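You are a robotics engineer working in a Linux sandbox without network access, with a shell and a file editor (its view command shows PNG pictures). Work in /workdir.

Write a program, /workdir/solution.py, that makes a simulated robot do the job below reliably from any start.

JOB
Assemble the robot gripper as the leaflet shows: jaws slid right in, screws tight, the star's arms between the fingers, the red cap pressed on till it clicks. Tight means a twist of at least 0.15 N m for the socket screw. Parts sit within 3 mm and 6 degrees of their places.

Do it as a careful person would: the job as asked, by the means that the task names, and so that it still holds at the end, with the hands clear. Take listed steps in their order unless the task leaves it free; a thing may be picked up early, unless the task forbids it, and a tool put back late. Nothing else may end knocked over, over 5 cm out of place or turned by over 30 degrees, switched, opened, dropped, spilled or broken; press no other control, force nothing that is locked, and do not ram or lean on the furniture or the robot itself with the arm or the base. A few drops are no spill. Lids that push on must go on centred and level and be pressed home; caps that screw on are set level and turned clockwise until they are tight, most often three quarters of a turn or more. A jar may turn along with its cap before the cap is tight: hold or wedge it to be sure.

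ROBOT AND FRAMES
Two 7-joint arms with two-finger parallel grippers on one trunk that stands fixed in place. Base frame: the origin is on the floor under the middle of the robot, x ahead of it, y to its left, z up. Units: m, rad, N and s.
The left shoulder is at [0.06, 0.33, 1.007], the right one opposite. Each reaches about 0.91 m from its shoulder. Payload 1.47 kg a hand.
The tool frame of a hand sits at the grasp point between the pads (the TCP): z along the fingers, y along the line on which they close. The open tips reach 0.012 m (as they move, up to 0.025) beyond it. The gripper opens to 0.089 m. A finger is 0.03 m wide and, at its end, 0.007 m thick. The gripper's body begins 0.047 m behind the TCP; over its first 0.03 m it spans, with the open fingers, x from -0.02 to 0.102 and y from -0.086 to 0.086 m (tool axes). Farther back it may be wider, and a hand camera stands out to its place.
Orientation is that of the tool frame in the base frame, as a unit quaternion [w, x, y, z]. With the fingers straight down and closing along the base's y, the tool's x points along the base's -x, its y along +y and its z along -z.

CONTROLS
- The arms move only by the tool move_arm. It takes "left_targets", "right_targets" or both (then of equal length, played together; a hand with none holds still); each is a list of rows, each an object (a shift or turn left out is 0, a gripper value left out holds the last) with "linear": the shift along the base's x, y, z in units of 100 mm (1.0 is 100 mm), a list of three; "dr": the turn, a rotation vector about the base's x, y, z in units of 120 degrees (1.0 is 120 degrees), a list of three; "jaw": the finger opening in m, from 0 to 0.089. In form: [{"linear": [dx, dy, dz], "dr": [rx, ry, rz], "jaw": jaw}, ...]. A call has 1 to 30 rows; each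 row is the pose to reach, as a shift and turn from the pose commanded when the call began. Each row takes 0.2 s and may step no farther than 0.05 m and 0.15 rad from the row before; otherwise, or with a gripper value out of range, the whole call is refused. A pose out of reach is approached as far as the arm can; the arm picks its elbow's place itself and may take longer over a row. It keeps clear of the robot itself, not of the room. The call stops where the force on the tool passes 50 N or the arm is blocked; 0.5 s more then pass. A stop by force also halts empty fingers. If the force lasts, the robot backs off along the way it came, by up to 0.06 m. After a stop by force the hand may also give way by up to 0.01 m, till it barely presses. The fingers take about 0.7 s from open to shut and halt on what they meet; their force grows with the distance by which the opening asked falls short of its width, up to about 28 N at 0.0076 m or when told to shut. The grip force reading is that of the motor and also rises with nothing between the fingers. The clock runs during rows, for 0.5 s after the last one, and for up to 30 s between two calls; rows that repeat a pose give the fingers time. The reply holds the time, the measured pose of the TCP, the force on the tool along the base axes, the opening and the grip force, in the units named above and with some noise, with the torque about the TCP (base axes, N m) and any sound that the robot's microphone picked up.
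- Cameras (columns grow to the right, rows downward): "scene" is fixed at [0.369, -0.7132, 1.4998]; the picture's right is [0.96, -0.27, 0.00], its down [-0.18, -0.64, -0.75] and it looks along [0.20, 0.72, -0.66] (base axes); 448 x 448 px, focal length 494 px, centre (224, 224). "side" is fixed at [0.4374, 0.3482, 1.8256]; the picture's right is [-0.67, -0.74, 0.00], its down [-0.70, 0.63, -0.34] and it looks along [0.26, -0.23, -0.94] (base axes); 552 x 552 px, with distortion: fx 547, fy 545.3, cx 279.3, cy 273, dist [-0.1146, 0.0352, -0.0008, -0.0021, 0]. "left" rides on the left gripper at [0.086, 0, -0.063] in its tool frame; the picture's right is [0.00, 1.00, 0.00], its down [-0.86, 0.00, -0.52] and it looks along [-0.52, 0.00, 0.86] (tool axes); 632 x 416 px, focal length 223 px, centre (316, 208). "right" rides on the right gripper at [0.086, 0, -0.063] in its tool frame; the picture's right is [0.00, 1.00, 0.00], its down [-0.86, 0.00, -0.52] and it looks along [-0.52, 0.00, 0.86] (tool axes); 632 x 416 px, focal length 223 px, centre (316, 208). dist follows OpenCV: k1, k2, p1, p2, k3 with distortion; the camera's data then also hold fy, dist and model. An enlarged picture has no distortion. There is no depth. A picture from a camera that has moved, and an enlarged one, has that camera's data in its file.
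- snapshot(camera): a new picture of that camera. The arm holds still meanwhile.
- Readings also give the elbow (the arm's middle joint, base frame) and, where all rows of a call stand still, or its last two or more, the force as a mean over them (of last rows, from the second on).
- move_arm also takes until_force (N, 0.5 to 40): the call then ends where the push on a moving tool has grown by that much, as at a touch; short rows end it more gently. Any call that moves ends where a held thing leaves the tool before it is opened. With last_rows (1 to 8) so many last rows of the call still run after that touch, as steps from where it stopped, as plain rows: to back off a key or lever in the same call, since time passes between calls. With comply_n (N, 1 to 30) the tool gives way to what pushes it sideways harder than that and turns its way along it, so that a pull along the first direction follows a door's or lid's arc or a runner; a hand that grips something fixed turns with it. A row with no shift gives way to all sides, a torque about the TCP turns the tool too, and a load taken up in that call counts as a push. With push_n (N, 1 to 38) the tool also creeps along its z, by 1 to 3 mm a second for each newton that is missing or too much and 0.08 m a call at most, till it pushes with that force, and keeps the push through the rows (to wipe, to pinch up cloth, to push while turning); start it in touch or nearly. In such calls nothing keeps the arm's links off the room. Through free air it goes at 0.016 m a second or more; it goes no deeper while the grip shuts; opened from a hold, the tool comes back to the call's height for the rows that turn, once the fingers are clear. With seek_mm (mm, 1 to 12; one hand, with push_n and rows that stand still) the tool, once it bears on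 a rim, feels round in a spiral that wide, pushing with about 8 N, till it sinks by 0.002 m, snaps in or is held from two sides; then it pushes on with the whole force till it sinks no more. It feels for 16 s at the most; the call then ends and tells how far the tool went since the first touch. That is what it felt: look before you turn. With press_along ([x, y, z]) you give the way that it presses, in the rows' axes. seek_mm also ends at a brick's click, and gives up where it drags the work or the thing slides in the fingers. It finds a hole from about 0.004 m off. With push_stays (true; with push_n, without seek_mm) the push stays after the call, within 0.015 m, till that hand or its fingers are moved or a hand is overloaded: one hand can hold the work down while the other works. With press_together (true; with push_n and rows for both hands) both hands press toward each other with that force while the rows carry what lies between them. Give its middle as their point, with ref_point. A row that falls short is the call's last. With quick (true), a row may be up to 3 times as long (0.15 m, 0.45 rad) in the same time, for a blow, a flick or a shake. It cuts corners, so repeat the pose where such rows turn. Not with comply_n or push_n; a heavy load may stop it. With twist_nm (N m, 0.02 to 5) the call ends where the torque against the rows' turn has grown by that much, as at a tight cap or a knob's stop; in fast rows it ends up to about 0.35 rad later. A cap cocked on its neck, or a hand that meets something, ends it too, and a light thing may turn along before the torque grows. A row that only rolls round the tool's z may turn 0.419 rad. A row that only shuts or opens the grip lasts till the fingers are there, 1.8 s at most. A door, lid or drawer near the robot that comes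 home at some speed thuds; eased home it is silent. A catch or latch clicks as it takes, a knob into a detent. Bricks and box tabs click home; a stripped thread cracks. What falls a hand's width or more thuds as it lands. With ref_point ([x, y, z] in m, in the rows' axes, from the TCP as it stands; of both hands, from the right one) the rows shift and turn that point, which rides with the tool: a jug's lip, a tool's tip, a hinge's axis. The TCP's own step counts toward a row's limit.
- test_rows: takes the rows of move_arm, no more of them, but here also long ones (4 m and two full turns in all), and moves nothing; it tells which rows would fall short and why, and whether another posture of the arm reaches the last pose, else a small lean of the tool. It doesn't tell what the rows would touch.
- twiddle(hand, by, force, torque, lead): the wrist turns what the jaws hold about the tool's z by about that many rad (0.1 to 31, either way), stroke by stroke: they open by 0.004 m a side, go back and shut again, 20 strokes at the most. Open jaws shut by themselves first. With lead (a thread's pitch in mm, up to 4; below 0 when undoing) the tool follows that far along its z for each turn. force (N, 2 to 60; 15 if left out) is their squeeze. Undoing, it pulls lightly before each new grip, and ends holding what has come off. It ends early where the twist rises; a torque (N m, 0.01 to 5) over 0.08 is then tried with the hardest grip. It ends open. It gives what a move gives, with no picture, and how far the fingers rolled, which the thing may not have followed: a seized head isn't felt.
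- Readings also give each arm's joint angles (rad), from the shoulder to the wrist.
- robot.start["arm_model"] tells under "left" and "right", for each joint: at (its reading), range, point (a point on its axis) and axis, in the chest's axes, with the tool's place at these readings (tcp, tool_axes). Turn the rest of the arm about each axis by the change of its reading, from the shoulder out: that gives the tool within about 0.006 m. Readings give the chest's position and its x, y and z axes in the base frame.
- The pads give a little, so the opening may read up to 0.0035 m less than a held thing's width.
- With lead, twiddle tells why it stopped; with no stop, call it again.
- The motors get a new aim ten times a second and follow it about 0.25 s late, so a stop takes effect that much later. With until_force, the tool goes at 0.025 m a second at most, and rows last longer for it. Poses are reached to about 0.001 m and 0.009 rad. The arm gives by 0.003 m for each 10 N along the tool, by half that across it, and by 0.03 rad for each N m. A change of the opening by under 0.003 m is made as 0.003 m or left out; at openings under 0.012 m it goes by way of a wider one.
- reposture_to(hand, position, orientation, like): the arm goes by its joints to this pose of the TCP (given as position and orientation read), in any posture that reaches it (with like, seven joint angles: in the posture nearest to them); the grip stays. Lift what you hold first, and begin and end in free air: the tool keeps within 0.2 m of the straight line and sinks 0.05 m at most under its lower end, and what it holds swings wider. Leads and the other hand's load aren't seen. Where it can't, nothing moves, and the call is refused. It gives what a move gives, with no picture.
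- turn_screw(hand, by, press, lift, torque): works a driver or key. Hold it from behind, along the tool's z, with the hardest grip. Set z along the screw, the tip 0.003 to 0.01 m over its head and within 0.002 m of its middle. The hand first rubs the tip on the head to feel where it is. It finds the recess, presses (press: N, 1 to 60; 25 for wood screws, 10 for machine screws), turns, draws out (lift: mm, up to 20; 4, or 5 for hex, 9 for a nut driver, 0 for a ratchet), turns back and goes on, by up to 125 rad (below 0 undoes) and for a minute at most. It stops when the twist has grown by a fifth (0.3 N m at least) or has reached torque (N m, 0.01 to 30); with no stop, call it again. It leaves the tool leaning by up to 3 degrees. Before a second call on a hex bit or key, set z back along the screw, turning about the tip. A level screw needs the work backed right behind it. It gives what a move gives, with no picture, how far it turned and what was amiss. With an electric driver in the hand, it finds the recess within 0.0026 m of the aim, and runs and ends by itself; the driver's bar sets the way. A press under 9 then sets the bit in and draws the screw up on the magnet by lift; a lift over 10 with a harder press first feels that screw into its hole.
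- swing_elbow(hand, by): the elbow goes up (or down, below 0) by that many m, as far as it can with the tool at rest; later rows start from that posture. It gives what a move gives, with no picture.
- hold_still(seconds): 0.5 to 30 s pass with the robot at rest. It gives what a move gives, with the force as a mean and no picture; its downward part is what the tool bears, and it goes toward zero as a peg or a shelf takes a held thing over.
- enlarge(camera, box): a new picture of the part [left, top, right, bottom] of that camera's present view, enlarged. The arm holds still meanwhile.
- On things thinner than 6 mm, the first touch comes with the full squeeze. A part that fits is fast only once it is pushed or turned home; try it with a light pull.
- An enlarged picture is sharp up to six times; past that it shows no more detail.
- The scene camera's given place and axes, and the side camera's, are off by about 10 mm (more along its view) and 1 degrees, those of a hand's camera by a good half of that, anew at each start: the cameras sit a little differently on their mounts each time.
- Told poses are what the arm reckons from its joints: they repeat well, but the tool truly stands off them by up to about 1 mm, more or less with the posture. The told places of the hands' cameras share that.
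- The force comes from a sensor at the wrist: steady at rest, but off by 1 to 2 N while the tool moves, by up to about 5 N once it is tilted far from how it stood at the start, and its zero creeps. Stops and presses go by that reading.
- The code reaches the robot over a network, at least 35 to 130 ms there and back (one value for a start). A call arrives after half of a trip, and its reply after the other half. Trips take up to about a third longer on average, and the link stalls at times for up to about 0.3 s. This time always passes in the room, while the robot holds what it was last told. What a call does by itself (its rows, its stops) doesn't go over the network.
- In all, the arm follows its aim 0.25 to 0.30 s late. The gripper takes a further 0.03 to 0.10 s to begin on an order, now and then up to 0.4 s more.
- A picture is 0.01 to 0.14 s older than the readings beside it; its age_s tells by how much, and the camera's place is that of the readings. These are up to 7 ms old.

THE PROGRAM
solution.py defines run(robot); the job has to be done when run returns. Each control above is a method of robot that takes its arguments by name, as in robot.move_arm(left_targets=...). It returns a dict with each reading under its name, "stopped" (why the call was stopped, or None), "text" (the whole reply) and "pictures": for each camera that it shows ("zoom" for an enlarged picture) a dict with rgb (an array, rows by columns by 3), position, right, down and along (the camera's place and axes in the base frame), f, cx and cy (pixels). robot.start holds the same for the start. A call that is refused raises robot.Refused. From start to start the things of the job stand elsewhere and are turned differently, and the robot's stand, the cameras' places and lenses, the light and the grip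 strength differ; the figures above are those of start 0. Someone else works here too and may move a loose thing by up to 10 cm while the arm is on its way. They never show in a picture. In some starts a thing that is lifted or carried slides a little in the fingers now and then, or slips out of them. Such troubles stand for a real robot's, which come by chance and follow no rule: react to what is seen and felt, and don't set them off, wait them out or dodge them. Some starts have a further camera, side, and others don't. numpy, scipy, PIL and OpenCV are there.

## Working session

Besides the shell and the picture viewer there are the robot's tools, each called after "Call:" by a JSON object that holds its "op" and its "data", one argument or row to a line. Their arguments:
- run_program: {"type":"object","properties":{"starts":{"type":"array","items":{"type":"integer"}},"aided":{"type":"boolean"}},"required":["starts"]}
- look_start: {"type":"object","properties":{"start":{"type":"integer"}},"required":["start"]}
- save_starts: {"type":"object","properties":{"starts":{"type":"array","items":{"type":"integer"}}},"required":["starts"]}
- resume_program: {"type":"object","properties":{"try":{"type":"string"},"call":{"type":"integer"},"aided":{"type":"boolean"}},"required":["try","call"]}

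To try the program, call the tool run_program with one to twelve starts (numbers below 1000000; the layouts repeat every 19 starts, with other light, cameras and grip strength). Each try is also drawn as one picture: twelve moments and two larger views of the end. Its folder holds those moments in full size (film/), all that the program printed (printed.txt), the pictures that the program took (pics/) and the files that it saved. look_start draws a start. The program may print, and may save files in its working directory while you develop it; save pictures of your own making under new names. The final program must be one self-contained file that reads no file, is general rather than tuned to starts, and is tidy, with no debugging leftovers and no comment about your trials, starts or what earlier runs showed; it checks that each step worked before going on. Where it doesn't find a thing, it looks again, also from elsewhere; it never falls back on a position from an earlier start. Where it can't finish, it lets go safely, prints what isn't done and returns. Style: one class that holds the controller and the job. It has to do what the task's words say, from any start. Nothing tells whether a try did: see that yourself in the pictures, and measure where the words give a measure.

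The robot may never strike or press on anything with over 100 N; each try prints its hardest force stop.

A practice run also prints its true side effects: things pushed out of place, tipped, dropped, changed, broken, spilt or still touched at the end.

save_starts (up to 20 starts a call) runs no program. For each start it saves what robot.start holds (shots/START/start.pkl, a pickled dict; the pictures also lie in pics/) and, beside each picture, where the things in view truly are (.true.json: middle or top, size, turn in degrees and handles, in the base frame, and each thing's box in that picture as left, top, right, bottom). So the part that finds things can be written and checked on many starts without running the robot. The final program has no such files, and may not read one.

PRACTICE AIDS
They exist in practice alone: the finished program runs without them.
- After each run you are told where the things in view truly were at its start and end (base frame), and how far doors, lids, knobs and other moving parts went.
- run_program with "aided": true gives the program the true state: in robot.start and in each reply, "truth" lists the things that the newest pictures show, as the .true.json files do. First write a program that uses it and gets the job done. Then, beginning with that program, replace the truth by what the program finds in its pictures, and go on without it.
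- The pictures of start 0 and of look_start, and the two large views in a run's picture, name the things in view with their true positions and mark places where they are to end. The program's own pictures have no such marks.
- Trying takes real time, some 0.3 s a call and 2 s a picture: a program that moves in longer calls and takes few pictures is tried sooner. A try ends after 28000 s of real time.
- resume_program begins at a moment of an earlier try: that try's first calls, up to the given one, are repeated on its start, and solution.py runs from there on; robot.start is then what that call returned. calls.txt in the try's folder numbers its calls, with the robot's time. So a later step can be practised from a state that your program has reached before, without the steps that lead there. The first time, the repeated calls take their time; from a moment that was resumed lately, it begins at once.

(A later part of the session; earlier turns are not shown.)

```bash
cd /workdir && cat src/h_job.py
```

```text
    # ------------------------------------------------------------ the key

    def sweep(self, arm, grip, screw):
        """The key's yaws from which and to which an arm can turn it clockwise over a screw."""
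        over = carry(screw.place, UP * (SCREW_HEAD + 0.01))
        yaws = heading(over - arm.shoulder) - heading(inv(grip)[:3, 0]) + np.arange(126, -127, -2) * DEG
        runs = ndimage.label(np.isfinite(self.strain(arm, np.array([pose(over, UP * yaw) for yaw in yaws]) @ inv(grip))))[0]
        return yaws[runs == np.bincount(runs)[1:].argmax() + 1][[0, -1]] if runs.any() else yaws[[0, 0]]

    def plan_key(self, key):
        """Holds the handle by its ends, leaning no more than it takes to reach the screws with long strokes."""
        best = Record(cost=np.inf)
        for arm, start, pitch in itertools.product(self.arms.values(), alike(key.shape, key.place), range(0, 37, 4)):
            tool = mm(z=108, rz=90) @ FINGERS_DOWN @ mm(ry=pitch) @ pose(UP * (0.019 - tip_reach(0.076)))
            grasp = Record(tool=tool, width=0.076, depth=0.038)
            sixths = np.array([(np.ptp(self.sweep(arm, inv(tool), screw)) - 10 * DEG) // HEX
                               for screw in self.each("screw") if not screw.tight])
            if sixths.min() > 0:
                cost = (6 * (1 / sixths).sum() + 0.02 * pitch + self.exact_crowding(grasp, start, self.scene(key), 6 * MM)
                        + self.strain(arm, np.array([start, raised(start, 0.065)]) @ tool).max())
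                if cost < best.cost:
                    best = Record(cost=cost, arm=arm, grasp=grasp, gap=6 * MM, start=start,
                                  likeness=inv(start) @ key.place)
        if np.isinf(best.cost):
            raise RuntimeError("there is no way to reach the screws with the key")
        return best

    def measure_key(self, arm, view):
        """Measures how the key sits in the fingers: its swing by the tip in a close view, its slide by the handle."""
        key = arm.tool @ arm.grip
        wide = self.look_at(arm, arm.held.shape, key)
        for slides, swings in ((range(-4, 15, 2), range(-15, 16)), ([0], range(-2, 3))):
            key = best_of(fit_place([wide], arm.held.shape, raised(key, -slide * MM), (0.4, 2, 2, 0, 0, 1),
                                    (1, 0.5, 0.25), axes=key) for slide in slides)[0]
            starts = [key @ KEY_HANDLE @ mm(rx=angle) @ inv(KEY_HANDLE) for angle in swings]
            key, match = best_of(fit_place([view], self.models["tip"], start, (0, 0, 0, 0.7, 0.7, 0),
                                           (1, 0.5, 0.25, 0.12), axes=start @ KEY_HANDLE) for start in starts)
        self.note("  tip", self.apart(key, arm.tool @ arm.grip, key), match) #DEV
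        self.show([view], self.models["tip"], key); self.show([wide], arm.held.shape, key) #DEV
        if match < 0.38:
            raise RuntimeError("the key sits askew in the fingers")
        arm.grip = inv(arm.tool) @ key

    def sight_socket(self, arm, screw):
        """Measures the key's tip and, in the same picture, the place and turn of the screw's socket."""
        view = self.look(arm, np.r_[carry(arm.tool @ arm.grip, square(0.018, 0.018)),
                                    carry(raised(screw.place, 0.024), square(0.01, 0.01))])
        self.measure_key(arm, view)
        others = self.scene(screw)
        head, match = fit_place([view], screw.shape, screw.place, (2, 2, 0, 0, 0, 0), (1.5, 0.7, 0.3, 0.15), others)
        if match < 0.3:
            raise RuntimeError("the screw is not where it was")
        before = screw.place #DEV
        screw.place, hexagon = best_of(fit_place([view], self.models["socket"], start, (0, 0, 0.3, 0, 0, 15), (0.3, 0.15, 0.1),
                                        others + [(screw.shape, head)]) for start in spun(head, 4, period=HEX))
        self.note("  socket", self.apart(np.eye(4), before, screw.place), match, hexagon) #DEV
        self.show([view], self.models["socket"], screw.place, others + [(screw.shape, head)]) #DEV
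        screw.place[:3, 3] = head[:3, 3]

    def turn_key(self, arm, angle, shift=0 * UP, **options):
        """Turns the key about the upright through its tip. Gives why it stopped, or None."""
        aim, count = self.aim(arm), int(abs(angle) / 0.14) + 1
        return self.play(arm, [nudged(aim, shift * share, UP * angle * share, (aim @ arm.grip)[:3, 3])
                               for share in np.arange(1, count + 1) / count], **options)

    def engage(self, arm, screw):
        """Lowers the key's tip to the socket's floor, rubbing it round if it stands on the rim.
        Tells whether it is in."""
        head = carry(screw.place, UP * SCREW_HEAD)
        depth, rim = -3 * MM, 0
        for radius in (0, 0.6 * MM, 1.2 * MM):
            spots = [head + (x, y, -depth - 1 * MM) for x, y in arc(radius, 0, 400, count=11 if radius else 1)]
            poses = [nudged(self.shifted_to(arm, spot), turn=UP * 0.14 * np.sin(k * np.pi / 2), pivot=spot)
                     for k, spot in enumerate(spots)]
            poses += [self.shifted_to(arm, head - UP * each) for each in np.arange(depth + MM, SOCKET + 7 * MM, MM)]
            self.play(arm, poses, until_force=7 if radius else 4)
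            depth = head[2] - (arm.tool @ arm.grip)[2, 3]
            self.note("   engage", radius, ((arm.tool @ arm.grip)[:3, 3] - head) / MM, arm.force, bool(self.reply["stopped"])) #DEV
            rim = min(rim, depth)
            if depth > rim + 0.6 * SOCKET:
                return depth < 1.6 * SOCKET
        return False

    def stroke(self, arm, screw):
        """Sets the key into a screw and turns it as far as the arm can, or till the screw is tight; meanwhile it
        keeps the jaw from creeping out of its slot. Tells whether the key went in."""
        first, last = self.sweep(arm, arm.grip, screw)
        if first - last < HEX + 5 * DEG:
            raise RuntimeError("the key can't be turned as it is held")

        def over(height):
            yaw = first - (first - heading(screw.place[:3, 0])) % HEX
            return pose(carry(screw.place, UP * (SCREW_HEAD + height)), UP * yaw) @ inv(arm.grip)

        def yaw_at(tool):
            return (first + last) / 2 + wrap(heading((tool @ arm.grip)[:3, 0]) - (first + last) / 2)

        for _ in range(2):
            self.turn_key(arm, yaw_at(over(0)) - yaw_at(self.aim(arm)))
            self.arrive(arm, pose(over(0)[:3, 0] * (-0.006, -0.006, 0)) @ over(KEY_HOVER))
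            self.sight_socket(arm, screw)
            if abs(yaw_at(over(0)) - yaw_at(arm.tool)) < HEX / 2:
                break
        self.arrive(arm, over(KEY_HOVER), over(0.003), step=0.012)
        engaged = self.engage(arm, screw)
        if engaged:
            screw.place[2, 3] += ((arm.tool @ arm.grip - screw.place)[2, 3] + SOCKET - SCREW_HEAD) / 2
            start = yaw_at(self.aim(arm))
            inward = (self.body.place - screw.place)[:3, 3] * (1, 1, 0)
            inward *= np.clip(norm(inward) - SCREW_CIRCLE, 0, 1.2 * MM) / norm(inward)
            sink = SCREW_LEAD * (start - last) - 0.5 * MM
            stopped = self.turn_key(arm, last - start, inward - UP * sink, twist_nm=0.2)
            turned = start - yaw_at(arm.tool) - BACKLASH
            screw.place = nudged(screw.place, inward / 2 - UP * SCREW_LEAD * turned, -UP * turned)
            self.note("   turned", self.astray(screw) / MM, turned / DEG, bool(stopped), arm.force, arm.torque, ((arm.tool @ arm.grip)[:3, 3] - carry(screw.place, UP * SCREW_HEAD)) / MM) #DEV
            twist = 0
            for _ in range(5 if stopped else 0):
                self.turn_key(arm, -3 * DEG)
                twist = arm.torque[2]
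                self.note("   twist", arm.torque, arm.force, self.sounds()) #DEV
                if twist > TIGHT:
                    break
            screw.tight = twist > TIGHT
            self.turn_key(arm, BACKLASH + 0.15 * twist)
        self.go(arm, raised(self.aim(arm), 0.008), step=0.002)
        self.note("   out", arm.force) #DEV
        self.go(arm, self.shifted_to(arm, carry(screw.place, UP * (SCREW_HEAD + KEY_HOVER))), step=0.015)
        return engaged

    def tighten(self, arm, screw, grip):
        """Drives a screw home stroke by stroke. Breaks off once the key has slid far from the given grip."""
        middle = np.mean(self.sweep(arm, arm.grip, screw))
        self.travel(arm, pose(carry(screw.place, UP * (SCREW_HEAD + KEY_HOVER)), UP * middle) @ inv(arm.grip))
        self.take_bearings(arm)
        misses = 0
        for _ in range(60):
            misses = 0 if self.stroke(arm, screw) else misses + 1
            if screw.tight or separation(arm.grip @ KEY_HANDLE, grip @ KEY_HANDLE) > 0.02:
                return
            if misses > 4:
                raise RuntimeError("the key does not go into the screw")
        raise RuntimeError("the screw does not get tight")

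    def tighten_screws(self):
        """Takes the key from its holder, tightens the screws and puts it back."""
        key = self.each("key")[0]
        plan = self.plan_key(key)
        self.inspect(plan.arm, key, lean_and_yaw(plan.start @ plan.grasp.tool)[1])
        plan = self.plan_key(key)
        arm, seat = plan.arm, key.seat
        self.take(key, plan)
        key.seat, key.fitted, grip = None, False, arm.grip
        self.lift(arm)
        for screw in self.each("screw"):
            if not screw.tight:
                self.tighten(arm, screw, grip)
                self.checkpoint("screw") #DEV
            if not screw.tight:
                break
        self.put(arm, seat)
        self.review()

    # ------------------------------------------------------------ the leaflet's steps

    def seats(self, kind):
        """The seats for this kind of part that are still empty."""
        host, offsets, depth = SEATS.get(kind, (None, [], 0))
        taken = [thing.seat for thing in self.each(kind) if thing.seat]
        return [Record(kind=kind, host=thing, offset=offset, depth=depth * MM)
                for thing in self.each(host) for offset in offsets
                if not any(seat.host is thing and seat.offset is offset for seat in taken)]

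    @staticmethod
    def astray(thing):
        """How far a fitted thing is off its seat: along the seat's x, y and z, and turned about its z."""
        error = inv(thing.seat.host.place @ thing.seat.offset) @ thing.place
        folds = thing.shape.folds
        return np.r_[error[:3, 3], wrap(heading(error[:3, 0]), 2 * np.pi / folds) if folds else 0]

    def press(self, arm, force):
        """Presses straight down in small steps till it clicks or the force is reached, and eases off again.
        The arm gives sideways under the load, which each step sets right. Tells whether it clicked."""
        aim, tool, free = self.aim(arm), arm.tool, arm.force
        for _ in range(16):
            self.go(arm, pose((tool - arm.tool)[:3, 3] * (1.5, 1.5, 0) - UP * 3.5 * MM) @ self.aim(arm))
            self.note("  press", arm.force - free, (arm.tool - tool)[:3, 3] / MM, self.sounds()) #DEV
            clicked = any(word in self.reply["text"].partition("heard:")[2] for word in ("snap", "click"))
            if clicked or arm.force[2] - free[2] > force:
                break
        self.go(arm, raised(aim, (arm.tool - aim)[2, 3]), step=0.008)
        return clicked

    def press_cap(self, cap):
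        """Presses a cap that has not clicked with the shut fingers, and feels whether it is home."""
        arm = self.arms[self.working]
        top = carry(cap.seat.host.place @ cap.seat.offset, UP * cap.shape.high[2])
        tool = self.within_reach(arm, tool_pose(top + UP * 0.06, heading(top - arm.shoulder) + np.pi))
        tool[:3, 3] += top - carry(tool, UP * tip_reach(0))
        tool = raised(tool, 7 * MM * norm(tool[:2, 2]))
        self.set_opening(arm, 0)
        self.travel(arm, raised(tool, 0.03))
        self.take_bearings(arm)
        self.go(arm, raised(tool, 0.012))
        cap.tight = self.press(arm, 32) or (arm.tool - tool)[2, 3] < 2 * MM
        self.note("  pressed", cap.tight, (arm.tool - tool)[:3, 3] / MM) #DEV
        self.go(arm, raised(tool, 0.03))
        if not cap.tight:
            raise RuntimeError("the cap does not click")

    def put(self, arm, seat):
        """Fits the held thing, lets go of it and checks that it sits right."""
        thing = arm.held
        self.insert(arm, seat)
        thing.seat, thing.fitted = seat, True
        if thing.kind == "cap":
            thing.tight = self.press(arm, 26)
        self.let_go(arm)
        thing.place = seat.host.place @ seat.offset
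        if self.locate([self.look_at(arm, thing.shape, thing.place)], thing) < 0.35 or self.strayed(thing):
            self.review()

    def fit_part(self, kind):
        """Takes the handiest loose part of a kind to its seat, or to where it can be gripped anew."""
        seats, plans = self.seats(kind), []
        for thing in self.each(kind, fitted=False):
            with contextlib.suppress(RuntimeError):
                plans.append((self.plan(thing, seats), thing))
        if not plans:
            raise RuntimeError(f"no {kind} is in sight and within reach")
        plan, thing = min(plans, key=lambda each: each[0].cost + 0.5 * (each[0].arm.name != self.working))
        self.note("FIT", kind, thing.place[:3, 3], thing.place[2, 2]) #DEV
        self.inspect(plan.arm, thing, lean_and_yaw(plan.start @ plan.grasp.tool)[1])
        plan = self.plan(thing, seats, plan.arm)
        self.note("  plan", plan.arm.name, plan.cost, plan.grasp.depth, plan.grasp.cost, np.arccos(-plan.grasp.tool[2, 2]) / DEG, plan.seat is None) #DEV
        self.take(thing, plan)
        self.lift(plan.arm)
        if not plan.seat:
            self.set_down(plan.arm, plan.end)
        elif plan.seat.host.kind == "rack":
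            self.insert(plan.arm, plan.seat)
            self.let_go(plan.arm)
        else:
            self.put(plan.arm, plan.seat)

    # ------------------------------------------------------------ checking and mending

    def strayed(self, thing):
        """Whether a part that can slide or turn on its seat has done so."""
        outward, turn = self.astray(thing)[[0, 3]]
        return {"jaw": outward > 1.8 * MM, "star": abs(turn) > 3 * DEG}.get(thing.kind, False)

    def finger_on(self, jaw):
        return next((finger for finger in self.each("finger", fitted=True) if finger.seat.host is jaw), None)

    def review(self):
        """Measures the assembly from three sides, and strikes from it what is no longer there."""
        arm, views = self.arms[self.working], []
        middle = carry(self.body.place, UP * 0.11)
        for turn in (-1.8, 0, 1.8):
            self.travel(arm, self.viewpoint(arm, middle, heading(middle - arm.shoulder) + np.pi + turn, 0))
            views.append(self.take_bearings(arm))
        for kind in ("sleeve", "piston", "jaw", "cover", "finger", "dowel", "screw", "star", "cap"):
            for thing in self.each(kind, fitted=True):
                if not (thing.seat.host.fitted and self.is_there(views, thing)):
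                    self.note("  LOST", kind) #DEV
                    thing.seat, thing.fitted, self.stock_known = None, False, False
        self.reviewed = True

    def is_there(self, views, thing):
        """Measures a fitted part anew. One that the views hardly show counts as there if it is locked in."""
        host = thing.seat.host
        locked = {"sleeve": self.each("piston", fitted=True), "piston": self.each("jaw", fitted=True),
                  "cover": self.each("finger", fitted=True), "dowel": self.finger_on(host)}
        if locked.get(thing.kind):
            return True
        if thing.kind == "screw":
            thing.place[:2, 3] = (host.place @ thing.seat.offset)[:2, 3]
        match = self.locate(views, thing, wide=True)
        if thing.kind == "finger":
            slide = self.astray(thing)[0] / MM
            host.place = host.place @ mm(slide - np.clip(slide, -0.8, 0.8))
        return match > 0.28 or thing.tight or self.finger_on(thing) is not None

    def set_right(self, thing):
        """Grips a part that has strayed on its seat (a jaw by its finger) and slides or turns it home."""
        mend = thing.seat.host.place @ thing.seat.offset @ inv(thing.place)
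        handle = self.finger_on(thing) or thing
        goal = mend @ handle.place
        plan = self.plan(handle, [])
        plan.likeness = inv(plan.start) @ handle.place
        self.note("MEND", thing.kind, self.astray(thing) / MM) #DEV
        arm = plan.arm
        self.travel(arm, self.aloft(arm, plan.start @ plan.grasp.tool))
        self.take_bearings(arm)
        self.take(handle, plan)
        self.move(arm, goal @ mm(-0.6 * (thing.kind == "jaw")) @ inv(arm.grip), step=1 * MM, until_force=6)
        self.let_go(arm)
        self.displace(thing, mend)
        handle.place = goal
        self.review()

    def free_hand(self):
        """Puts what a hand still holds back where it was taken from."""
        for arm in self.arms.values():
            if arm.held and arm.held.kind == "key":
                with contextlib.suppress(RuntimeError):
                    self.put(arm, self.seats("key")[0])
            if arm.held and arm.held.fitted:
                self.let_go(arm)
            elif arm.held:
                self.set_down(arm, arm.held.place)

    # ------------------------------------------------------------ the whole job

    def prepare(self):
        self.things = []
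        for arm in self.arms.values():
            self.reposture(arm, arm.park)
            self.set_opening(arm, 0.03)
        self.find_body()
        self.calibrate()

    def withdraw(self):
        """Takes the working hand clear, empty."""
        arm = self.arms[self.working]
        if arm.held:
            self.move(arm, raised(self.aim(arm), -0.2), step=0.005, until_force=3)
            self.let_go(arm)
        self.park(arm)

    def steps_left(self):
        """What is still to do, in its order, as (words, action)."""
        steps = []
        for kind in SEATS:
            if len(self.each(kind, fitted=True)) < STOCK[kind]:
                steps.append((f"put the {kind} in place", functools.partial(self.fit_part, kind)))
            steps += [(f"set the {kind} right", functools.partial(self.set_right, thing))
                      for thing in self.each(kind, fitted=True) if self.reviewed and self.strayed(thing)]
            if kind == "key" and sum(screw.tight for screw in self.each("screw")) < STOCK["screw"]:
                steps.append(("tighten the screws", self.tighten_screws))
        steps += [("press the cap home", functools.partial(self.press_cap, cap))
                  for cap in self.each("cap", fitted=True) if not cap.tight]
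        if not self.reviewed:
            steps.append(("check the assembly", self.review))
        return steps

    def work(self):
        troubles = (RuntimeError, ValueError, self.robot.Refused)
        for _ in range(MOST_STEPS):
            if self.reply["clock"] > 3300: break #DEV
            if not self.steps_left() or self.setbacks > MOST_SETBACKS:
                break
            try:
                self.advance()
            except troubles as trouble:
                print(f"Setback: {trouble}")
                self.note("SETBACK", trouble, "" if type(trouble) is RuntimeError else traceback.format_exc()[-900:]) #DEV
                self.setbacks, self.stock_known = self.setbacks + 1, False
        for finish in (self.free_hand, self.withdraw):
            with contextlib.suppress(*troubles):
                finish()
        left = [words for words, _ in self.steps_left()]
        print("Not done: " + ", ".join(left) if left else "The gripper is assembled.")

    def advance(self):
        """Takes the next step; after a setback, it first finds out how things stand."""
        if self.bench is None:
            self.prepare()
            return #DEV
        elif self.stock_known:
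            _, action = self.steps_left()[0]
            self.reviewed = False
            if abs(self.arms[self.working].joints[2]) > 0.9:
                self.park(self.arms[self.working])
            action()
            self.setbacks = 0
        else:
            self.free_hand()
            if self.each("sleeve", fitted=True) and not self.reviewed:
                self.review()
            self.take_stock()
            self.stock_known = True
        self.checkpoint("step") #DEV


def run(robot):
    GripperAssembly(robot).work()
```

```bash
cd /workdir && cat src/e_motion.py
```

```text
# ---------------------------------------------------------------- the job

STOCK = {"rack": 1, "holder": 1, "key": 1, "star": 1, "piston": 1, "finger": 3, "jaw": 3, "sleeve": 1, "cover": 1,
         "cap": 1, "screw": 3, "dowel": 3}
# In the leaflet's order: what each part sits on, its poses there, and how far (mm) it goes in.
SEATS = {
    "sleeve": ("body", [mm(z=40)], 45),
    "piston": ("body", [mm(z=40)], 45),
    "jaw": ("body", [mm(rz=a) @ mm(38.5, 0, 66) for a in THIRDS], 48),
    "cover": ("piston", [mm(z=45)], 66),
    "dowel": ("jaw", [mm(14.5, 0, 19)], 12),
    "finger": ("jaw", [mm(5.5, 0, 30.9)], 10),
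    "screw": ("finger", [mm(-10.5, 0, -0.9)], 14),
    "key": ("holder", [mm(z=4, rz=90)], 45),
    "star": ("piston", [mm(z=88, rz=60)], 23),
    "cap": ("piston", [mm(z=102)], 9),
}
# How much play (mm along and degrees about its own axes) a thing has in its place, and where it may stray to.
PLAY = {
    "holder": (2, 2, 1, 0, 0, 1), "sleeve": (0.5, 0.5, 3, 0, 0, 0), "piston": (0.4, 0.4, 0.3, 0.6, 0.6, 0),
    "jaw": (1.5, 0.5, 0, 0, 0, 1.5), "cover": (1, 1, 1, 0, 0, 0), "dowel": (0.5, 0.5, 1, 0, 0, 0),
    "finger": (1.5, 1, 0.2, 0, 0, 3), "screw": (1, 1, 1, 0, 0, 0), "key": (1, 1, 2, 1, 1, 4),
    "star": (0.7, 0.7, 1, 0, 0, 4), "cap": (0.5, 0.5, 2, 0, 0, 0),
}
STRAYS = {
    "jaw": [mm(x) for x in range(4, 21, 4)],
    "finger": [mm(x) for x in range(4, 21, 4)] + [mm(9, rz=a) @ mm(-9) for a in (-20, -10, 10, 20)],
    "screw": [mm(z=z) for z in (-4, -2, 2, 4)],
    "star": [mm(rz=a) for a in range(-60, 60, 6)],
    "cap": [mm(z=4), mm(z=8)],
}
HOVER = 12 * MM
SLEEVE_FALL = 27 * MM
SCREW_CIRCLE = 33.5 * MM
SCREW_HEAD = 27.8 * MM
SCREW_LEAD = 1.25 * MM / (2 * np.pi)
SOCKET = 3.8 * MM
KEY_HANDLE = mm(z=114)
KEY_HOVER = 40 * MM
BACKLASH = 7 * DEG
TIGHT = 0.3
HEX = 60 * DEG
MOST_STEPS = 90
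MOST_SETBACKS = 5
REACH = 0.91
OVERHEAD = 1.06
OVERHEAD_LEAN = (0, -15 * DEG, 0)


class GripperAssembly:
    """The controller of both arms and the job."""

    def __init__(self, robot):
        self.robot = robot
        self.models = build_models()
        self.grasps = {}
        self.arms = {hand: self.describe_arm(hand) for hand in HANDS}
        self.things = []
        self.clutter = []
        self.surveys = self.setbacks = 0
        self.stock_known = self.reviewed = False
        self.body = self.bench = self.survey = self.reply = None
        self.working = "left"
        self.read(robot.start)
        for arm in self.arms.values():
            arm.sent, arm.mount = arm.tool, inv(arm.tool) @ arm.lens.told

    # ------------------------------------------------------------ arms

    def describe_arm(self, hand):
        start = self.robot.start
        chain = start["arm_model"][hand]
        points, axes = np.array(chain["point"]), np.array(chain["axis"])
        forearm = points[4] - points[3]
        side = 1 if hand == "left" else -1
        return Record(
            name=hand, side=side, shoulder=points[0] + start["chest position"],
            upper=norm(points[3] - points[0]), fore=norm(forearm),
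            crook=np.arccos(abs(forearm @ axes[4]) / norm(forearm)),
            wrist_offset=norm(np.cross(chain["tcp"] - points[5], axes[6])),
            length=abs((chain["tcp"] - points[5]) @ axes[6]),
            park=tool_pose((0.42, 0.48 * side, OVERHEAD), np.pi, OVERHEAD_LEAN),
            lens=make_view(start["pictures"][hand]), mount_error=np.eye(4), base_error=np.zeros(3),
            bias=np.zeros(3), held=None, grip=None)

    def read(self, reply):
        self.reply = reply
        for hand, arm in self.arms.items():
            w, x, y, z = reply[f"{hand}_orientation"]
            arm.told = np.array(reply[f"{hand}_position"])
            arm.tool = pose(arm.told + arm.bias, Rotation.from_quat([x, y, z, w]).as_rotvec())
            arm.force = np.array(reply[f"{hand}_ft_force"])
            arm.torque = np.array(reply[f"{hand}_torque"])
            arm.opening = reply[f"{hand}_gripper_width"]
            arm.joints = np.array(reply[f"{hand}_joint angles"])
        return reply

    @staticmethod
    def posture(arm, tools):
        """The elbow-up posture for tool poses: its spare reach, wrist bend, wrist roll and first joints."""
        along = tools[..., :3, 2]
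        flange = tools[..., :3, 3] - arm.length * along - arm.shoulder
        forearm = flange / norm(flange)[..., None]
        for _ in range(4):
            outward = forearm - (forearm * along).sum(-1, keepdims=True) * along
            outward /= norm(outward)[..., None] + 1e-9
            wrist = flange - arm.wrist_offset * outward
            span = np.clip(norm(wrist), 0.1, arm.upper + arm.fore - 1e-6)
            rise = np.arcsin(wrist[..., 2] / norm(wrist))
            lift = rise + np.arccos((arm.upper ** 2 + span ** 2 - arm.fore ** 2) / (2 * arm.upper * span))
            dip = rise - np.arccos((arm.fore ** 2 + span ** 2 - arm.upper ** 2) / (2 * arm.fore * span)) - arm.crook
            bearing = np.arctan2(wrist[..., 1], wrist[..., 0])
            forearm = np.stack([np.cos(dip) * np.cos(bearing), np.cos(dip) * np.sin(bearing), np.sin(dip)], -1)
        return Record(spare=arm.upper + arm.fore - norm(wrist), bearing=bearing, lift=lift, dip=dip,
                      ahead=wrist[..., 0], bend=np.arccos(np.clip((forearm * along).sum(-1), -1, 1)),
                      roll=np.arctan2((outward * tools[..., :3, 1]).sum(-1), (outward * tools[..., :3, 0]).sum(-1)))

    def strain(self, arm, tools):
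        """How awkward tool poses are for an arm; infinite where it can't take them."""
        aim = self.posture(arm, tools)
        cost = (0.5 * np.exp((0.007 - aim.spare) / 0.008) + 0.03 * aim.roll ** 2 + np.exp((0.45 - aim.bend) / 0.12)
                + 0.2 * aim.bearing ** 2)
        return np.where((aim.spare > 0.007) & (abs(aim.roll) < 2.75) & (aim.bend > 0.33) & (aim.bend < 1.9)
                        & (aim.ahead > 0.12), cost, np.inf)

    def within_reach(self, arm, tool):
        """The pose, leaned outward as far as it takes to reach it."""
        outward = (tool[:3, 3] - arm.shoulder) * (1, 1, 0)
        axis = np.cross(outward / norm(outward), UP)
        for _ in range(25):
            if self.posture(arm, tool).spare > 0.006:
                break
            tool = nudged(tool, turn=axis * 2 * DEG)
        return tool

    @staticmethod
    def aim(arm):
        """The pose last commanded; the arm comes to rest some tenths of a millimetre off it."""
        return pose(arm.bias) @ arm.sent

    def path(self, arm, goals, step, turn_step):
        """Poses through the goals, a row apart, turning the way that keeps the wrist inside its range."""
        start = self.aim(arm)
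        now = self.posture(arm, start)
        roll = arm.side * arm.joints[6]
        wound = now.bearing + roll + wrap(now.roll - roll)
        poses = []
        for goal in goals:
            then = self.posture(arm, goal)
            (lean, yaw), (last_lean, last_yaw) = lean_and_yaw(start), lean_and_yaw(goal)
            expected = then.bearing + then.roll - wound
            turn = expected + wrap(last_yaw - yaw - expected)
            if abs(wrap(turn)) < 0.15:
                turn = wrap(turn)
            shift = goal[:3, 3] - start[:3, 3]
            count = int(max(norm(shift) / step, np.hypot(turn, norm(last_lean - lean)) / turn_step)) + 1
            poses += [tool_pose(start[:3, 3] + share * shift, yaw + share * turn, lean + share * (last_lean - lean))
                      for share in np.arange(1, count + 1) / count]
            start, wound = goal, wound + turn
        return poses

    def play(self, arm, poses, jaw=None, **options):
        """Sends poses as rows, in as many calls as it takes. Gives why it stopped, or None."""
        while poses:
            line = [self.aim(arm)]
            while poses and len(line) <= 30 and norm(turn_between(line[0], poses[0])) < 2.9:
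                line, poses = line + poses[:1], poses[1:]
            rows = [{"linear": ((row - line[0])[:3, 3] / 0.1).tolist(),
                     "dr": (turn_between(line[0], row) / (120 * DEG)).tolist()} for row in line[1:]]
            if jaw is not None:
                rows[0]["jaw"] = float(np.clip(jaw, 0, 0.089))
            stopped = self.read(self.robot.move_arm(**{f"{arm.name}_targets": rows}, **options))["stopped"]
            if stopped:
                passed = [between(a, b, share) for a, b in zip(line, line[1:]) for share in np.linspace(0, 1, 13)]
                reached = min(passed, key=lambda each: separation(each, arm.tool))
                line, poses = [reached if "row's line" in stopped else arm.tool], []
            arm.sent = pose(-arm.bias) @ line[-1]
            if arm.held and (arm.opening < 3 * MM or "left the tool" in (stopped or "")):
                lost, arm.held = arm.held, None
                self.set_opening(arm, arm.opening + 5 * MM)
                raise RuntimeError(f"the {lost.kind} slipped out of the fingers")
        return self.reply["stopped"]

    def move(self, arm, *goals, step=0.045, turn_step=0.135, rest=0, **options):
        poses = self.path(arm, goals, step, turn_step)
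        return self.play(arm, poses + poses[-1:] * rest, **options)

    def go(self, arm, *goals, **options):
        """A move that nothing should stop."""
        stopped = self.move(arm, *goals, **options)
        if stopped:
            raise RuntimeError(f"the {arm.name} arm was stopped: {stopped}")

    def arrive(self, arm, *goals, **options):
        """Goes through free air and comes to rest. Where the arm then stands also tells where its aim lies."""
        self.go(arm, *goals, rest=2, **options)
        astray = separation(self.aim(arm), arm.tool) > 2.5 * MM
        if astray: self.note("  astray", self.apart(np.eye(4), self.aim(arm), arm.tool), arm.force, arm.joints) #DEV
        arm.sent = pose(-arm.bias) @ between(self.aim(arm), arm.tool, 1 if astray else 0.3)
        if astray:
            self.go(arm, goals[-1], rest=2)
            if separation(goals[-1], arm.tool) > 0.03:
                arm.sent = pose(-arm.bias) @ arm.tool
                raise RuntimeError(f"the {arm.name} arm falls short of its goal")

    def set_opening(self, arm, opening):
        self.play(arm, [self.aim(arm)], jaw=opening)

    def reposture(self, arm, tool):
        """Takes the arm to a pose by its joints, with the elbow up and the shoulder facing its way."""
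        aim = self.posture(arm, tool)
        like = [-arm.side * aim.bearing, 1.39 - aim.lift, 0, aim.lift - aim.dip + 0.18, 0, aim.bend,
                arm.side * aim.roll]
        x, y, z, w = Rotation.from_matrix(tool[:3, :3]).as_quat()
        self.read(self.robot.reposture_to(hand=arm.name, position=(tool[:3, 3] - arm.bias).tolist(),
                                          orientation=[w, x, y, z], like=[float(angle) for angle in like]))
        arm.sent = pose(-arm.bias) @ arm.tool

    def skyline(self):
        """The height over which a hand and its load pass above everything but the leaflet."""
        held = [arm.held for arm in self.arms.values()]
        tops = [carry(thing.place, thing.shape.hull)[:, 2].max() for thing in self.things
                if not any(thing is other for other in held)]
        return 0.028 + max(*tops, self.body.place[2, 3] + self.models["key"].high[2])

    def aloft(self, arm, tool):
        """The pose, raised till the hand and its load are over the skyline."""
        points = hand_corners(20)
        if arm.held:
            points = np.r_[points, carry(arm.grip, arm.held.shape.hull)]
        for _ in range(2):
            tool = self.within_reach(arm, raised(tool, max(self.skyline() - carry(tool, points)[:, 2].min(), 0)))
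        return tool

    def travel(self, arm, goal):
        """Up, across and down to a pose, with the other arm out of the way."""
        if self.working != arm.name:
            self.park(self.arms[self.working])
        self.working = arm.name
        up, over = self.aloft(arm, self.aim(arm)), self.aloft(arm, goal)
        self.arrive(arm, up, up, over, over, goal)

    def park(self, arm):
        """Takes an arm out of the way, and brings its elbow back up if it has wandered."""
        self.travel(arm, arm.park)
        if abs(arm.joints[2]) > 0.5:
            self.reposture(arm, arm.park)

    # ------------------------------------------------------------ pictures

    def calibrated(self, arm, view):
        """Sets a hand camera's view by the calibration, with the hand's own fingers as screens."""
        view.tool = pose(arm.base_error) @ view.told @ inv(arm.mount)
        view.camera = view.tool @ arm.mount @ arm.mount_error
        view.screens = [(self.models["fingertip"], view.tool @ place) for place in fingertip_poses(view.opening)]
        return view

    def look(self, arm, points):
        """A picture from the hand's camera, enlarged to the given points."""
        size = arm.lens.size
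        spots = np.clip(pixels(arm.lens, carry(inv(arm.tool @ arm.mount @ arm.mount_error), points)), 0, size)
        half = size / 2 * np.clip(((np.ptp(spots, axis=0) + 16) / size).max(), 1 / 6, 0.95)
        middle = np.clip((spots.min(0) + spots.max(0)) / 2, half, size - half)
        frame = np.round(np.r_[middle - half, middle + half]).astype(int).tolist()
        view = make_view(self.robot.enlarge(camera=arm.name, box=frame)["pictures"]["zoom"])
        view.opening, view.mount = arm.opening, inv(pose(-arm.bias) @ arm.tool) @ view.told
        arm.tool = self.calibrated(arm, view).tool
        arm.bias = view.tool[:3, 3] - arm.told
        return view

    def look_down(self, arm, x, y):
        """A wide view of the bench from high above a spot."""
        tool = self.within_reach(arm, tool_pose((np.clip(x - 0.04, 0.36, 0.76), y, OVERHEAD), np.pi, OVERHEAD_LEAN))
        if self.things:
            self.travel(arm, tool)
        else:
            self.go(arm, tool, rest=1)
        return self.look(arm, carry(arm.tool @ arm.mount, np.array([[-0.9, -0.9, 1], [0.9, 0.25, 1]])))

    def shift_frame(self, arm, shift, views=()):
        """Corrects where the hand is taken to be: the arm's own reckoning errs a little with its posture."""
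        arm.base_error, arm.bias, arm.tool = arm.base_error + shift, arm.bias + shift, pose(shift) @ arm.tool
        for view in views:
            self.calibrated(arm, view)
```

```bash
cd /workdir && cat src/f_survey.py
```

```text
    # ------------------------------------------------------------ finding things

    def scene(self, *but):
        """All known things but the given ones, as (model, pose). A held thing's place is where it was taken from."""
        held = {id(arm.held): arm.tool @ arm.grip for arm in self.arms.values() if arm.held}
        return self.clutter + [(thing.shape, held.get(id(thing), thing.place)) for thing in self.things
                               if not any(thing is other for other in but)]

    def each(self, kind, fitted=None):
        return [thing for thing in self.things if thing.kind == kind and fitted in (None, thing.fitted)]

    def add(self, kind, place):
        self.things.append(Record(kind=kind, shape=self.models[kind], place=place, fitted=kind == "body", seat=None,
                                  tight=False))
        return self.things[-1]

    def find_body(self):
        arm = self.arms["left"]
        self.working = arm.name
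        for x, y in ((0.58, 0.1), (0.45, 0.0), (0.72, 0.0), (0.55, -0.15), (0.55, 0.3)):
            place, match = spot_body(self.look_down(arm, x, y), self.models["body"])
            self.note("body", place[:3, 3], match) #DEV
            if match > 0.45:
                self.body = self.add("body", place)
                return
        raise RuntimeError("the gripper's body is not to be seen")

    def calibrate(self):
        """Each camera looks at its own fingertips and, from all round, at the body."""
        around = carry(self.body.place, np.array([(x, y, z) for x, y in arc(0.07, 0, 360) for z in (0.04, 0.085)]))
        seen = []
        for arm in self.arms.values():
            for start in (4.3, 4.0, 4.6):
                views = []
                for yaw in start - 1.4 * np.arange(4):
                    tool = tool_pose(self.body.place[:3, 3] + UP * 0.19, yaw * arm.side)
                    self.travel(arm, self.within_reach(arm, tool))
                    views.append(self.look(arm, around))
                    if len(views) == 2:
                        tips = [self.look(arm, carry(arm.tool, grid([-15, 15], [-28, 28], [-22, 26]) * MM))]
                arm.mount = rigid(np.mean([view.mount for view in views], 0))
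                self.shift_frame(arm, np.zeros(3), views + tips)
                tips[0].screens = []
                arm.mount_error, place, match = fit_mount(tips, views, self.models["fingertip"], self.body.shape,
                                                          self.body.place)
                self.note("mount", arm.name, arm.mount_error[:3, 3] / MM, place[:3, 3], match) #DEV
                if match.min() > 0.45:
                    break
                arm.mount_error = np.eye(4)
            else:
                raise RuntimeError(f"the {arm.name} camera could not be calibrated")
            seen.append(place)
        self.body.place = nudged(seen[0], (seen[1] - seen[0])[:3, 3] / 2, turn_between(*seen) / 2)
        self.bench = self.body.place[2, 3]
        for arm, place in zip(self.arms.values(), seen):
            self.shift_frame(arm, (self.body.place - place)[:3, 3])

    def take_stock(self):
        """Looks over the whole bench, each time from other spots, and finds anew all that isn't fitted."""
        middle, views = self.body.place[:3, 3], []
        offset = (0, 0.04, -0.04, 0.08, -0.08)[self.surveys % 5]
        self.surveys += 1
        for arm in sorted(self.arms.values(), key=lambda arm: arm.name != self.working):
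            spots = [(-0.02, 0.05), (0.17, 0.13), (0.0, 0.27), (-0.17, 0.14), (-0.15, 0.42), (0.15, 0.42)]
            for x, y in spots if arm.name == self.working else spots[::-1]:
                views.append(self.look_down(arm, middle[0] + x + offset, middle[1] + arm.side * (y + offset)))
        self.things = [thing for thing in self.things if thing.fitted or thing.kind in ("rack", "holder")]
        self.clutter = []
        self.survey = survey_of(views, middle - (0.36, 0.75, 0), (0.78, 1.5, 0.17), self.scene())
        self.clutter = self.survey.stands
        for kind, count in STOCK.items():
            for place in self.find(kind, count - len(self.each(kind))):
                explain(self.survey, self.models[kind], place)
                self.adopt(self.add(kind, place))
        self.clutter = self.clutter + strangers(self.survey)
        self.survey = Record(bare=self.survey.bare, corner=self.survey.corner)

    def find(self, kind, count):
        """The poses of up to so many things in the survey or on their seats. A close look judges doubtful finds."""
        shape, judged = self.models[kind], []
        seated = [(0, seat.host.place @ seat.offset) for seat in self.seats(kind) if seat.host.fitted]
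        for match, place in find_things(self.survey, shape, count, self.scene()) + seated:
            if sum(score > SURE for score, _ in judged) == count:
                break
            first = match #DEV
            arm = min(self.arms.values(),
                      key=lambda arm: norm(place[:3, 3] - arm.shoulder) - 0.1 * (arm.name == self.working))
            if norm(place[:3, 3] - arm.shoulder) < REACH:
                if match <= SURE:
                    place, match = self.measure(arm, shape, place, np.pi, self.scene())
                judged.append((match, place))
            self.note("found", kind, first, match, place[:3, 3], place[2, 2]) #DEV
        return [place for match, place in sorted(judged, key=lambda each: -each[0])[:count] if match > 0.3]

    def adopt(self, thing):
        """Counts a thing as fitted if it was found on one of its seats."""
        for seat, place in itertools.product(self.seats(thing.kind), alike(thing.shape, thing.place)):
            error = inv(seat.host.place @ seat.offset) @ place
            limits = (45 if thing.kind == "jaw" else 5, 5, 10 if thing.kind == "screw" else 5)
            if all(abs(error[:3, 3]) / MM < limits) and norm(turn_between(error, np.eye(4))) < 15 * DEG:
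                thing.place, thing.seat, thing.fitted = place, seat, True
                return

    def free_spots(self, thing):
        """Bare places on the bench with room around them: one for both arms and one for each."""
        bare = ndimage.binary_erosion(self.survey.bare, iterations=12)
        points = self.survey.corner + np.argwhere(bare[::3, ::3, None]) * 3 * CELL
        room = clearance(self.scene(thing), points + UP * 0.02, 0.12)
        far = np.array([norm((points - arm.shoulder - (0.47, 0, 0))[:, :2]) for arm in self.arms.values()])
        both = norm(points[:, :2] - (0.5, 0))
        return [points[np.argmax(np.log(np.maximum(room - 0.03, 1e-6)) - 25 * away ** 2)] for away in (both, *far)]

    def stops(self, thing):
        """Where a thing can be left to be gripped anew, as (seat, place): on the bench or, a screw, in the rack."""
        stops = [(None, pose(spot) @ place) for spot in self.free_spots(thing) for rest in thing.shape.rests
                 for place in spun(rest.place, 12, np.zeros(3)) if rest.steady]
        for rack in self.each("rack") if thing.kind == "screw" else ():
            for hole in rack.shape.solids[0].holes:
                seat = Record(kind="screw", host=rack, offset=hole.at @ mm(z=4), depth=18 * MM)
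                if clearance(self.scene(rack), carry(rack.place @ hole.at, UP * 0.025)[None])[0] > 0.01:
                    stops += [(seat, place) for place in alike(thing.shape, rack.place @ seat.offset, 12)]
        return stops

    # ------------------------------------------------------------ planning grasps

    def room(self, obstacles, points):
        return np.minimum(clearance(obstacles, points, 10 * MM), points[:, 2] - self.bench)

    @staticmethod
    def crowding(there, higher):
        """The cost of having so little room at the grasp and just above it."""
        cost = np.exp(-np.maximum(there, 0) / (1.2 * MM)) + 1.5 * np.exp(-np.maximum(higher, 0) / (2.5 * MM))
        return np.where(np.minimum(there, higher) > 0.6 * MM, cost, np.inf)

    def rough_costs(self, grasps, stops, obstacles, gap):
        """By arm, grasp and (seat, place): the strain of holding a thing so, there and on its way out.
        By grasp and place: the least crowding of the hand."""
        places = np.array([place for _, place in stops])
        ways = np.array([pose(place[:3, 0] * (seat.depth + HOVER) if seat and seat.kind == "jaw" else UP * 0.085)
                         for seat, place in stops])
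        strain = np.full((2, len(grasps), len(places)), np.inf, np.float32)
        crowding = strain[0].copy()
        for (width, _), batch in itertools.groupby(range(len(grasps)),
                                                   lambda g: (grasps[g].width, g * len(places) // 5000)):
            batch = np.array(list(batch))
            tools = places @ np.array([grasps[g].tool for g in batch])[:, None]
            corners = hand_corners(round((width + 2 * gap) / MM))
            lowest = (tools[..., 2, :3] @ corners.T).min(2) + tools[..., 2, 3]
            g, p = np.nonzero((tools[..., 2, 2] < 0.03) & (lowest > self.bench))
            tools = tools[g, p]
            lean = np.arccos(np.clip(-tools[:, 2, 2], -1, 1))
            for costs, arm in zip(strain, self.arms.values()):
                costs[batch[g], p] = self.strain(arm, np.array([tools, ways[p] @ tools])).max(0) + lean ** 2
            fair = np.isfinite(strain[:, batch[g], p].min(0))
            points = (corners @ tools[fair, :3, :3].swapaxes(1, 2) + tools[fair, None, :3, 3]).reshape(-1, 3)
            crowding[batch[g[fair]], p[fair]] = self.crowding(*(
                self.room(obstacles, points + UP * height).reshape(-1, len(corners)).min(1) for height in (0, 6 * MM)))
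        return strain, crowding

    def exact_crowding(self, grasp, place, obstacles, gap):
        """The crowding of the whole hand, on its way in along the fingers and on its way up."""
        points, margins = hand_points(round((grasp.width + 2 * gap) / MM))
        tool = place @ grasp.tool
        before = tool @ pose(-UP * (grasp.depth + 0.01))
        way = [raised(tool, height * MM) for height in (0, 6, 25, 55, 90)] + [before, raised(before, 0.04)]
        room = self.room(obstacles, np.concatenate([carry(each, points) for each in way]))
        room = (room.reshape(len(way), -1) - margins).min(1)
        return self.crowding(room[0], room[1:].min())

    def plan(self, thing, seats, arm=None):
        """Chooses the arm, the grasp and where to take a thing: to one of its seats or, if no grasp serves
        both ends, to a place on the bench from which one does."""
        shape, obstacles = thing.shape, self.scene(thing)
        if thing.kind not in self.grasps:
            self.grasps[thing.kind] = grasps_of(shape, GRIP_FACES[thing.kind])
        grasps, arms = self.grasps[thing.kind], list(self.arms.values())
        holds = np.array([grasp.cost for grasp in grasps])
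        starts = alike(shape, thing.place)
        ends = [(seat, place) for seat in seats for place in alike(shape, self.release_place(seat))]
        ends = ends or [(None, thing.place)]
        end_strain, end_crowding = self.rough_costs(grasps, ends, obstacles, 2.5 * MM)
        best = Record(cost=np.inf)
        for gap, by_stages in ((5 * MM, False), (2.5 * MM, False), (4 * MM, True), (2 * MM, False)):
            if by_stages:
                stops = self.stops(thing)
                strain, crowding = self.rough_costs(grasps, stops, obstacles, 5 * MM)
                direct = onward = (end_strain + end_crowding).min(2)
                for _ in range(3):
                    later = (strain + crowding + (holds + onward)[..., None]).min((0, 1)) + 1
                    onward = np.minimum(direct, (strain + crowding + later).min(2))
                ends = ends + stops
                end_strain, end_crowding = np.dstack([end_strain, strain + later]), np.hstack([end_crowding, crowding])
            strain, crowding = self.rough_costs(grasps, [(None, place) for place in starts], obstacles, gap)
            extra = holds + 1.5 * MM / gap + np.array([[0.5 * (arm is not None and each is not arm)] for each in arms])
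            exact = set()
            while len(exact) < 1200:
                costs = extra + (strain + crowding).min(2) + (end_strain + end_crowding).min(2)
                a, g = np.unravel_index(costs.argmin(), costs.shape)
                s, e = (strain[a, g] + crowding[g]).argmin(), (end_strain[a, g] + end_crowding[g]).argmin()
                if costs[a, g] >= best.cost - 0.15:
                    break
                crowding[g, s] = self.exact_crowding(grasps[g], starts[s], obstacles, gap)
                if np.isfinite(crowding[g, s]):
                    end_crowding[g, e] = self.exact_crowding(grasps[g], ends[e][1], obstacles, 2.5 * MM)
                exact.add((a, g, s, e))
                cost = extra[a, g] + strain[a, g, s] + crowding[g, s] + end_strain[a, g, e] + end_crowding[g, e]
                if cost < best.cost:
                    best = Record(cost=cost, arm=arms[a], grasp=grasps[g], gap=gap, start=starts[s],
                                  seat=ends[e][0], end=ends[e][1])
            self.note("  plan pass", gap, len(grasps), len(exact), best.cost) #DEV
            if best.cost < 6:
                break
        if np.isinf(best.cost):
            raise RuntimeError(f"there is no way to take hold of the {thing.kind}")
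        best.likeness = inv(best.end) @ (self.release_place(best.seat) if best.seat else best.end)
        return best
```

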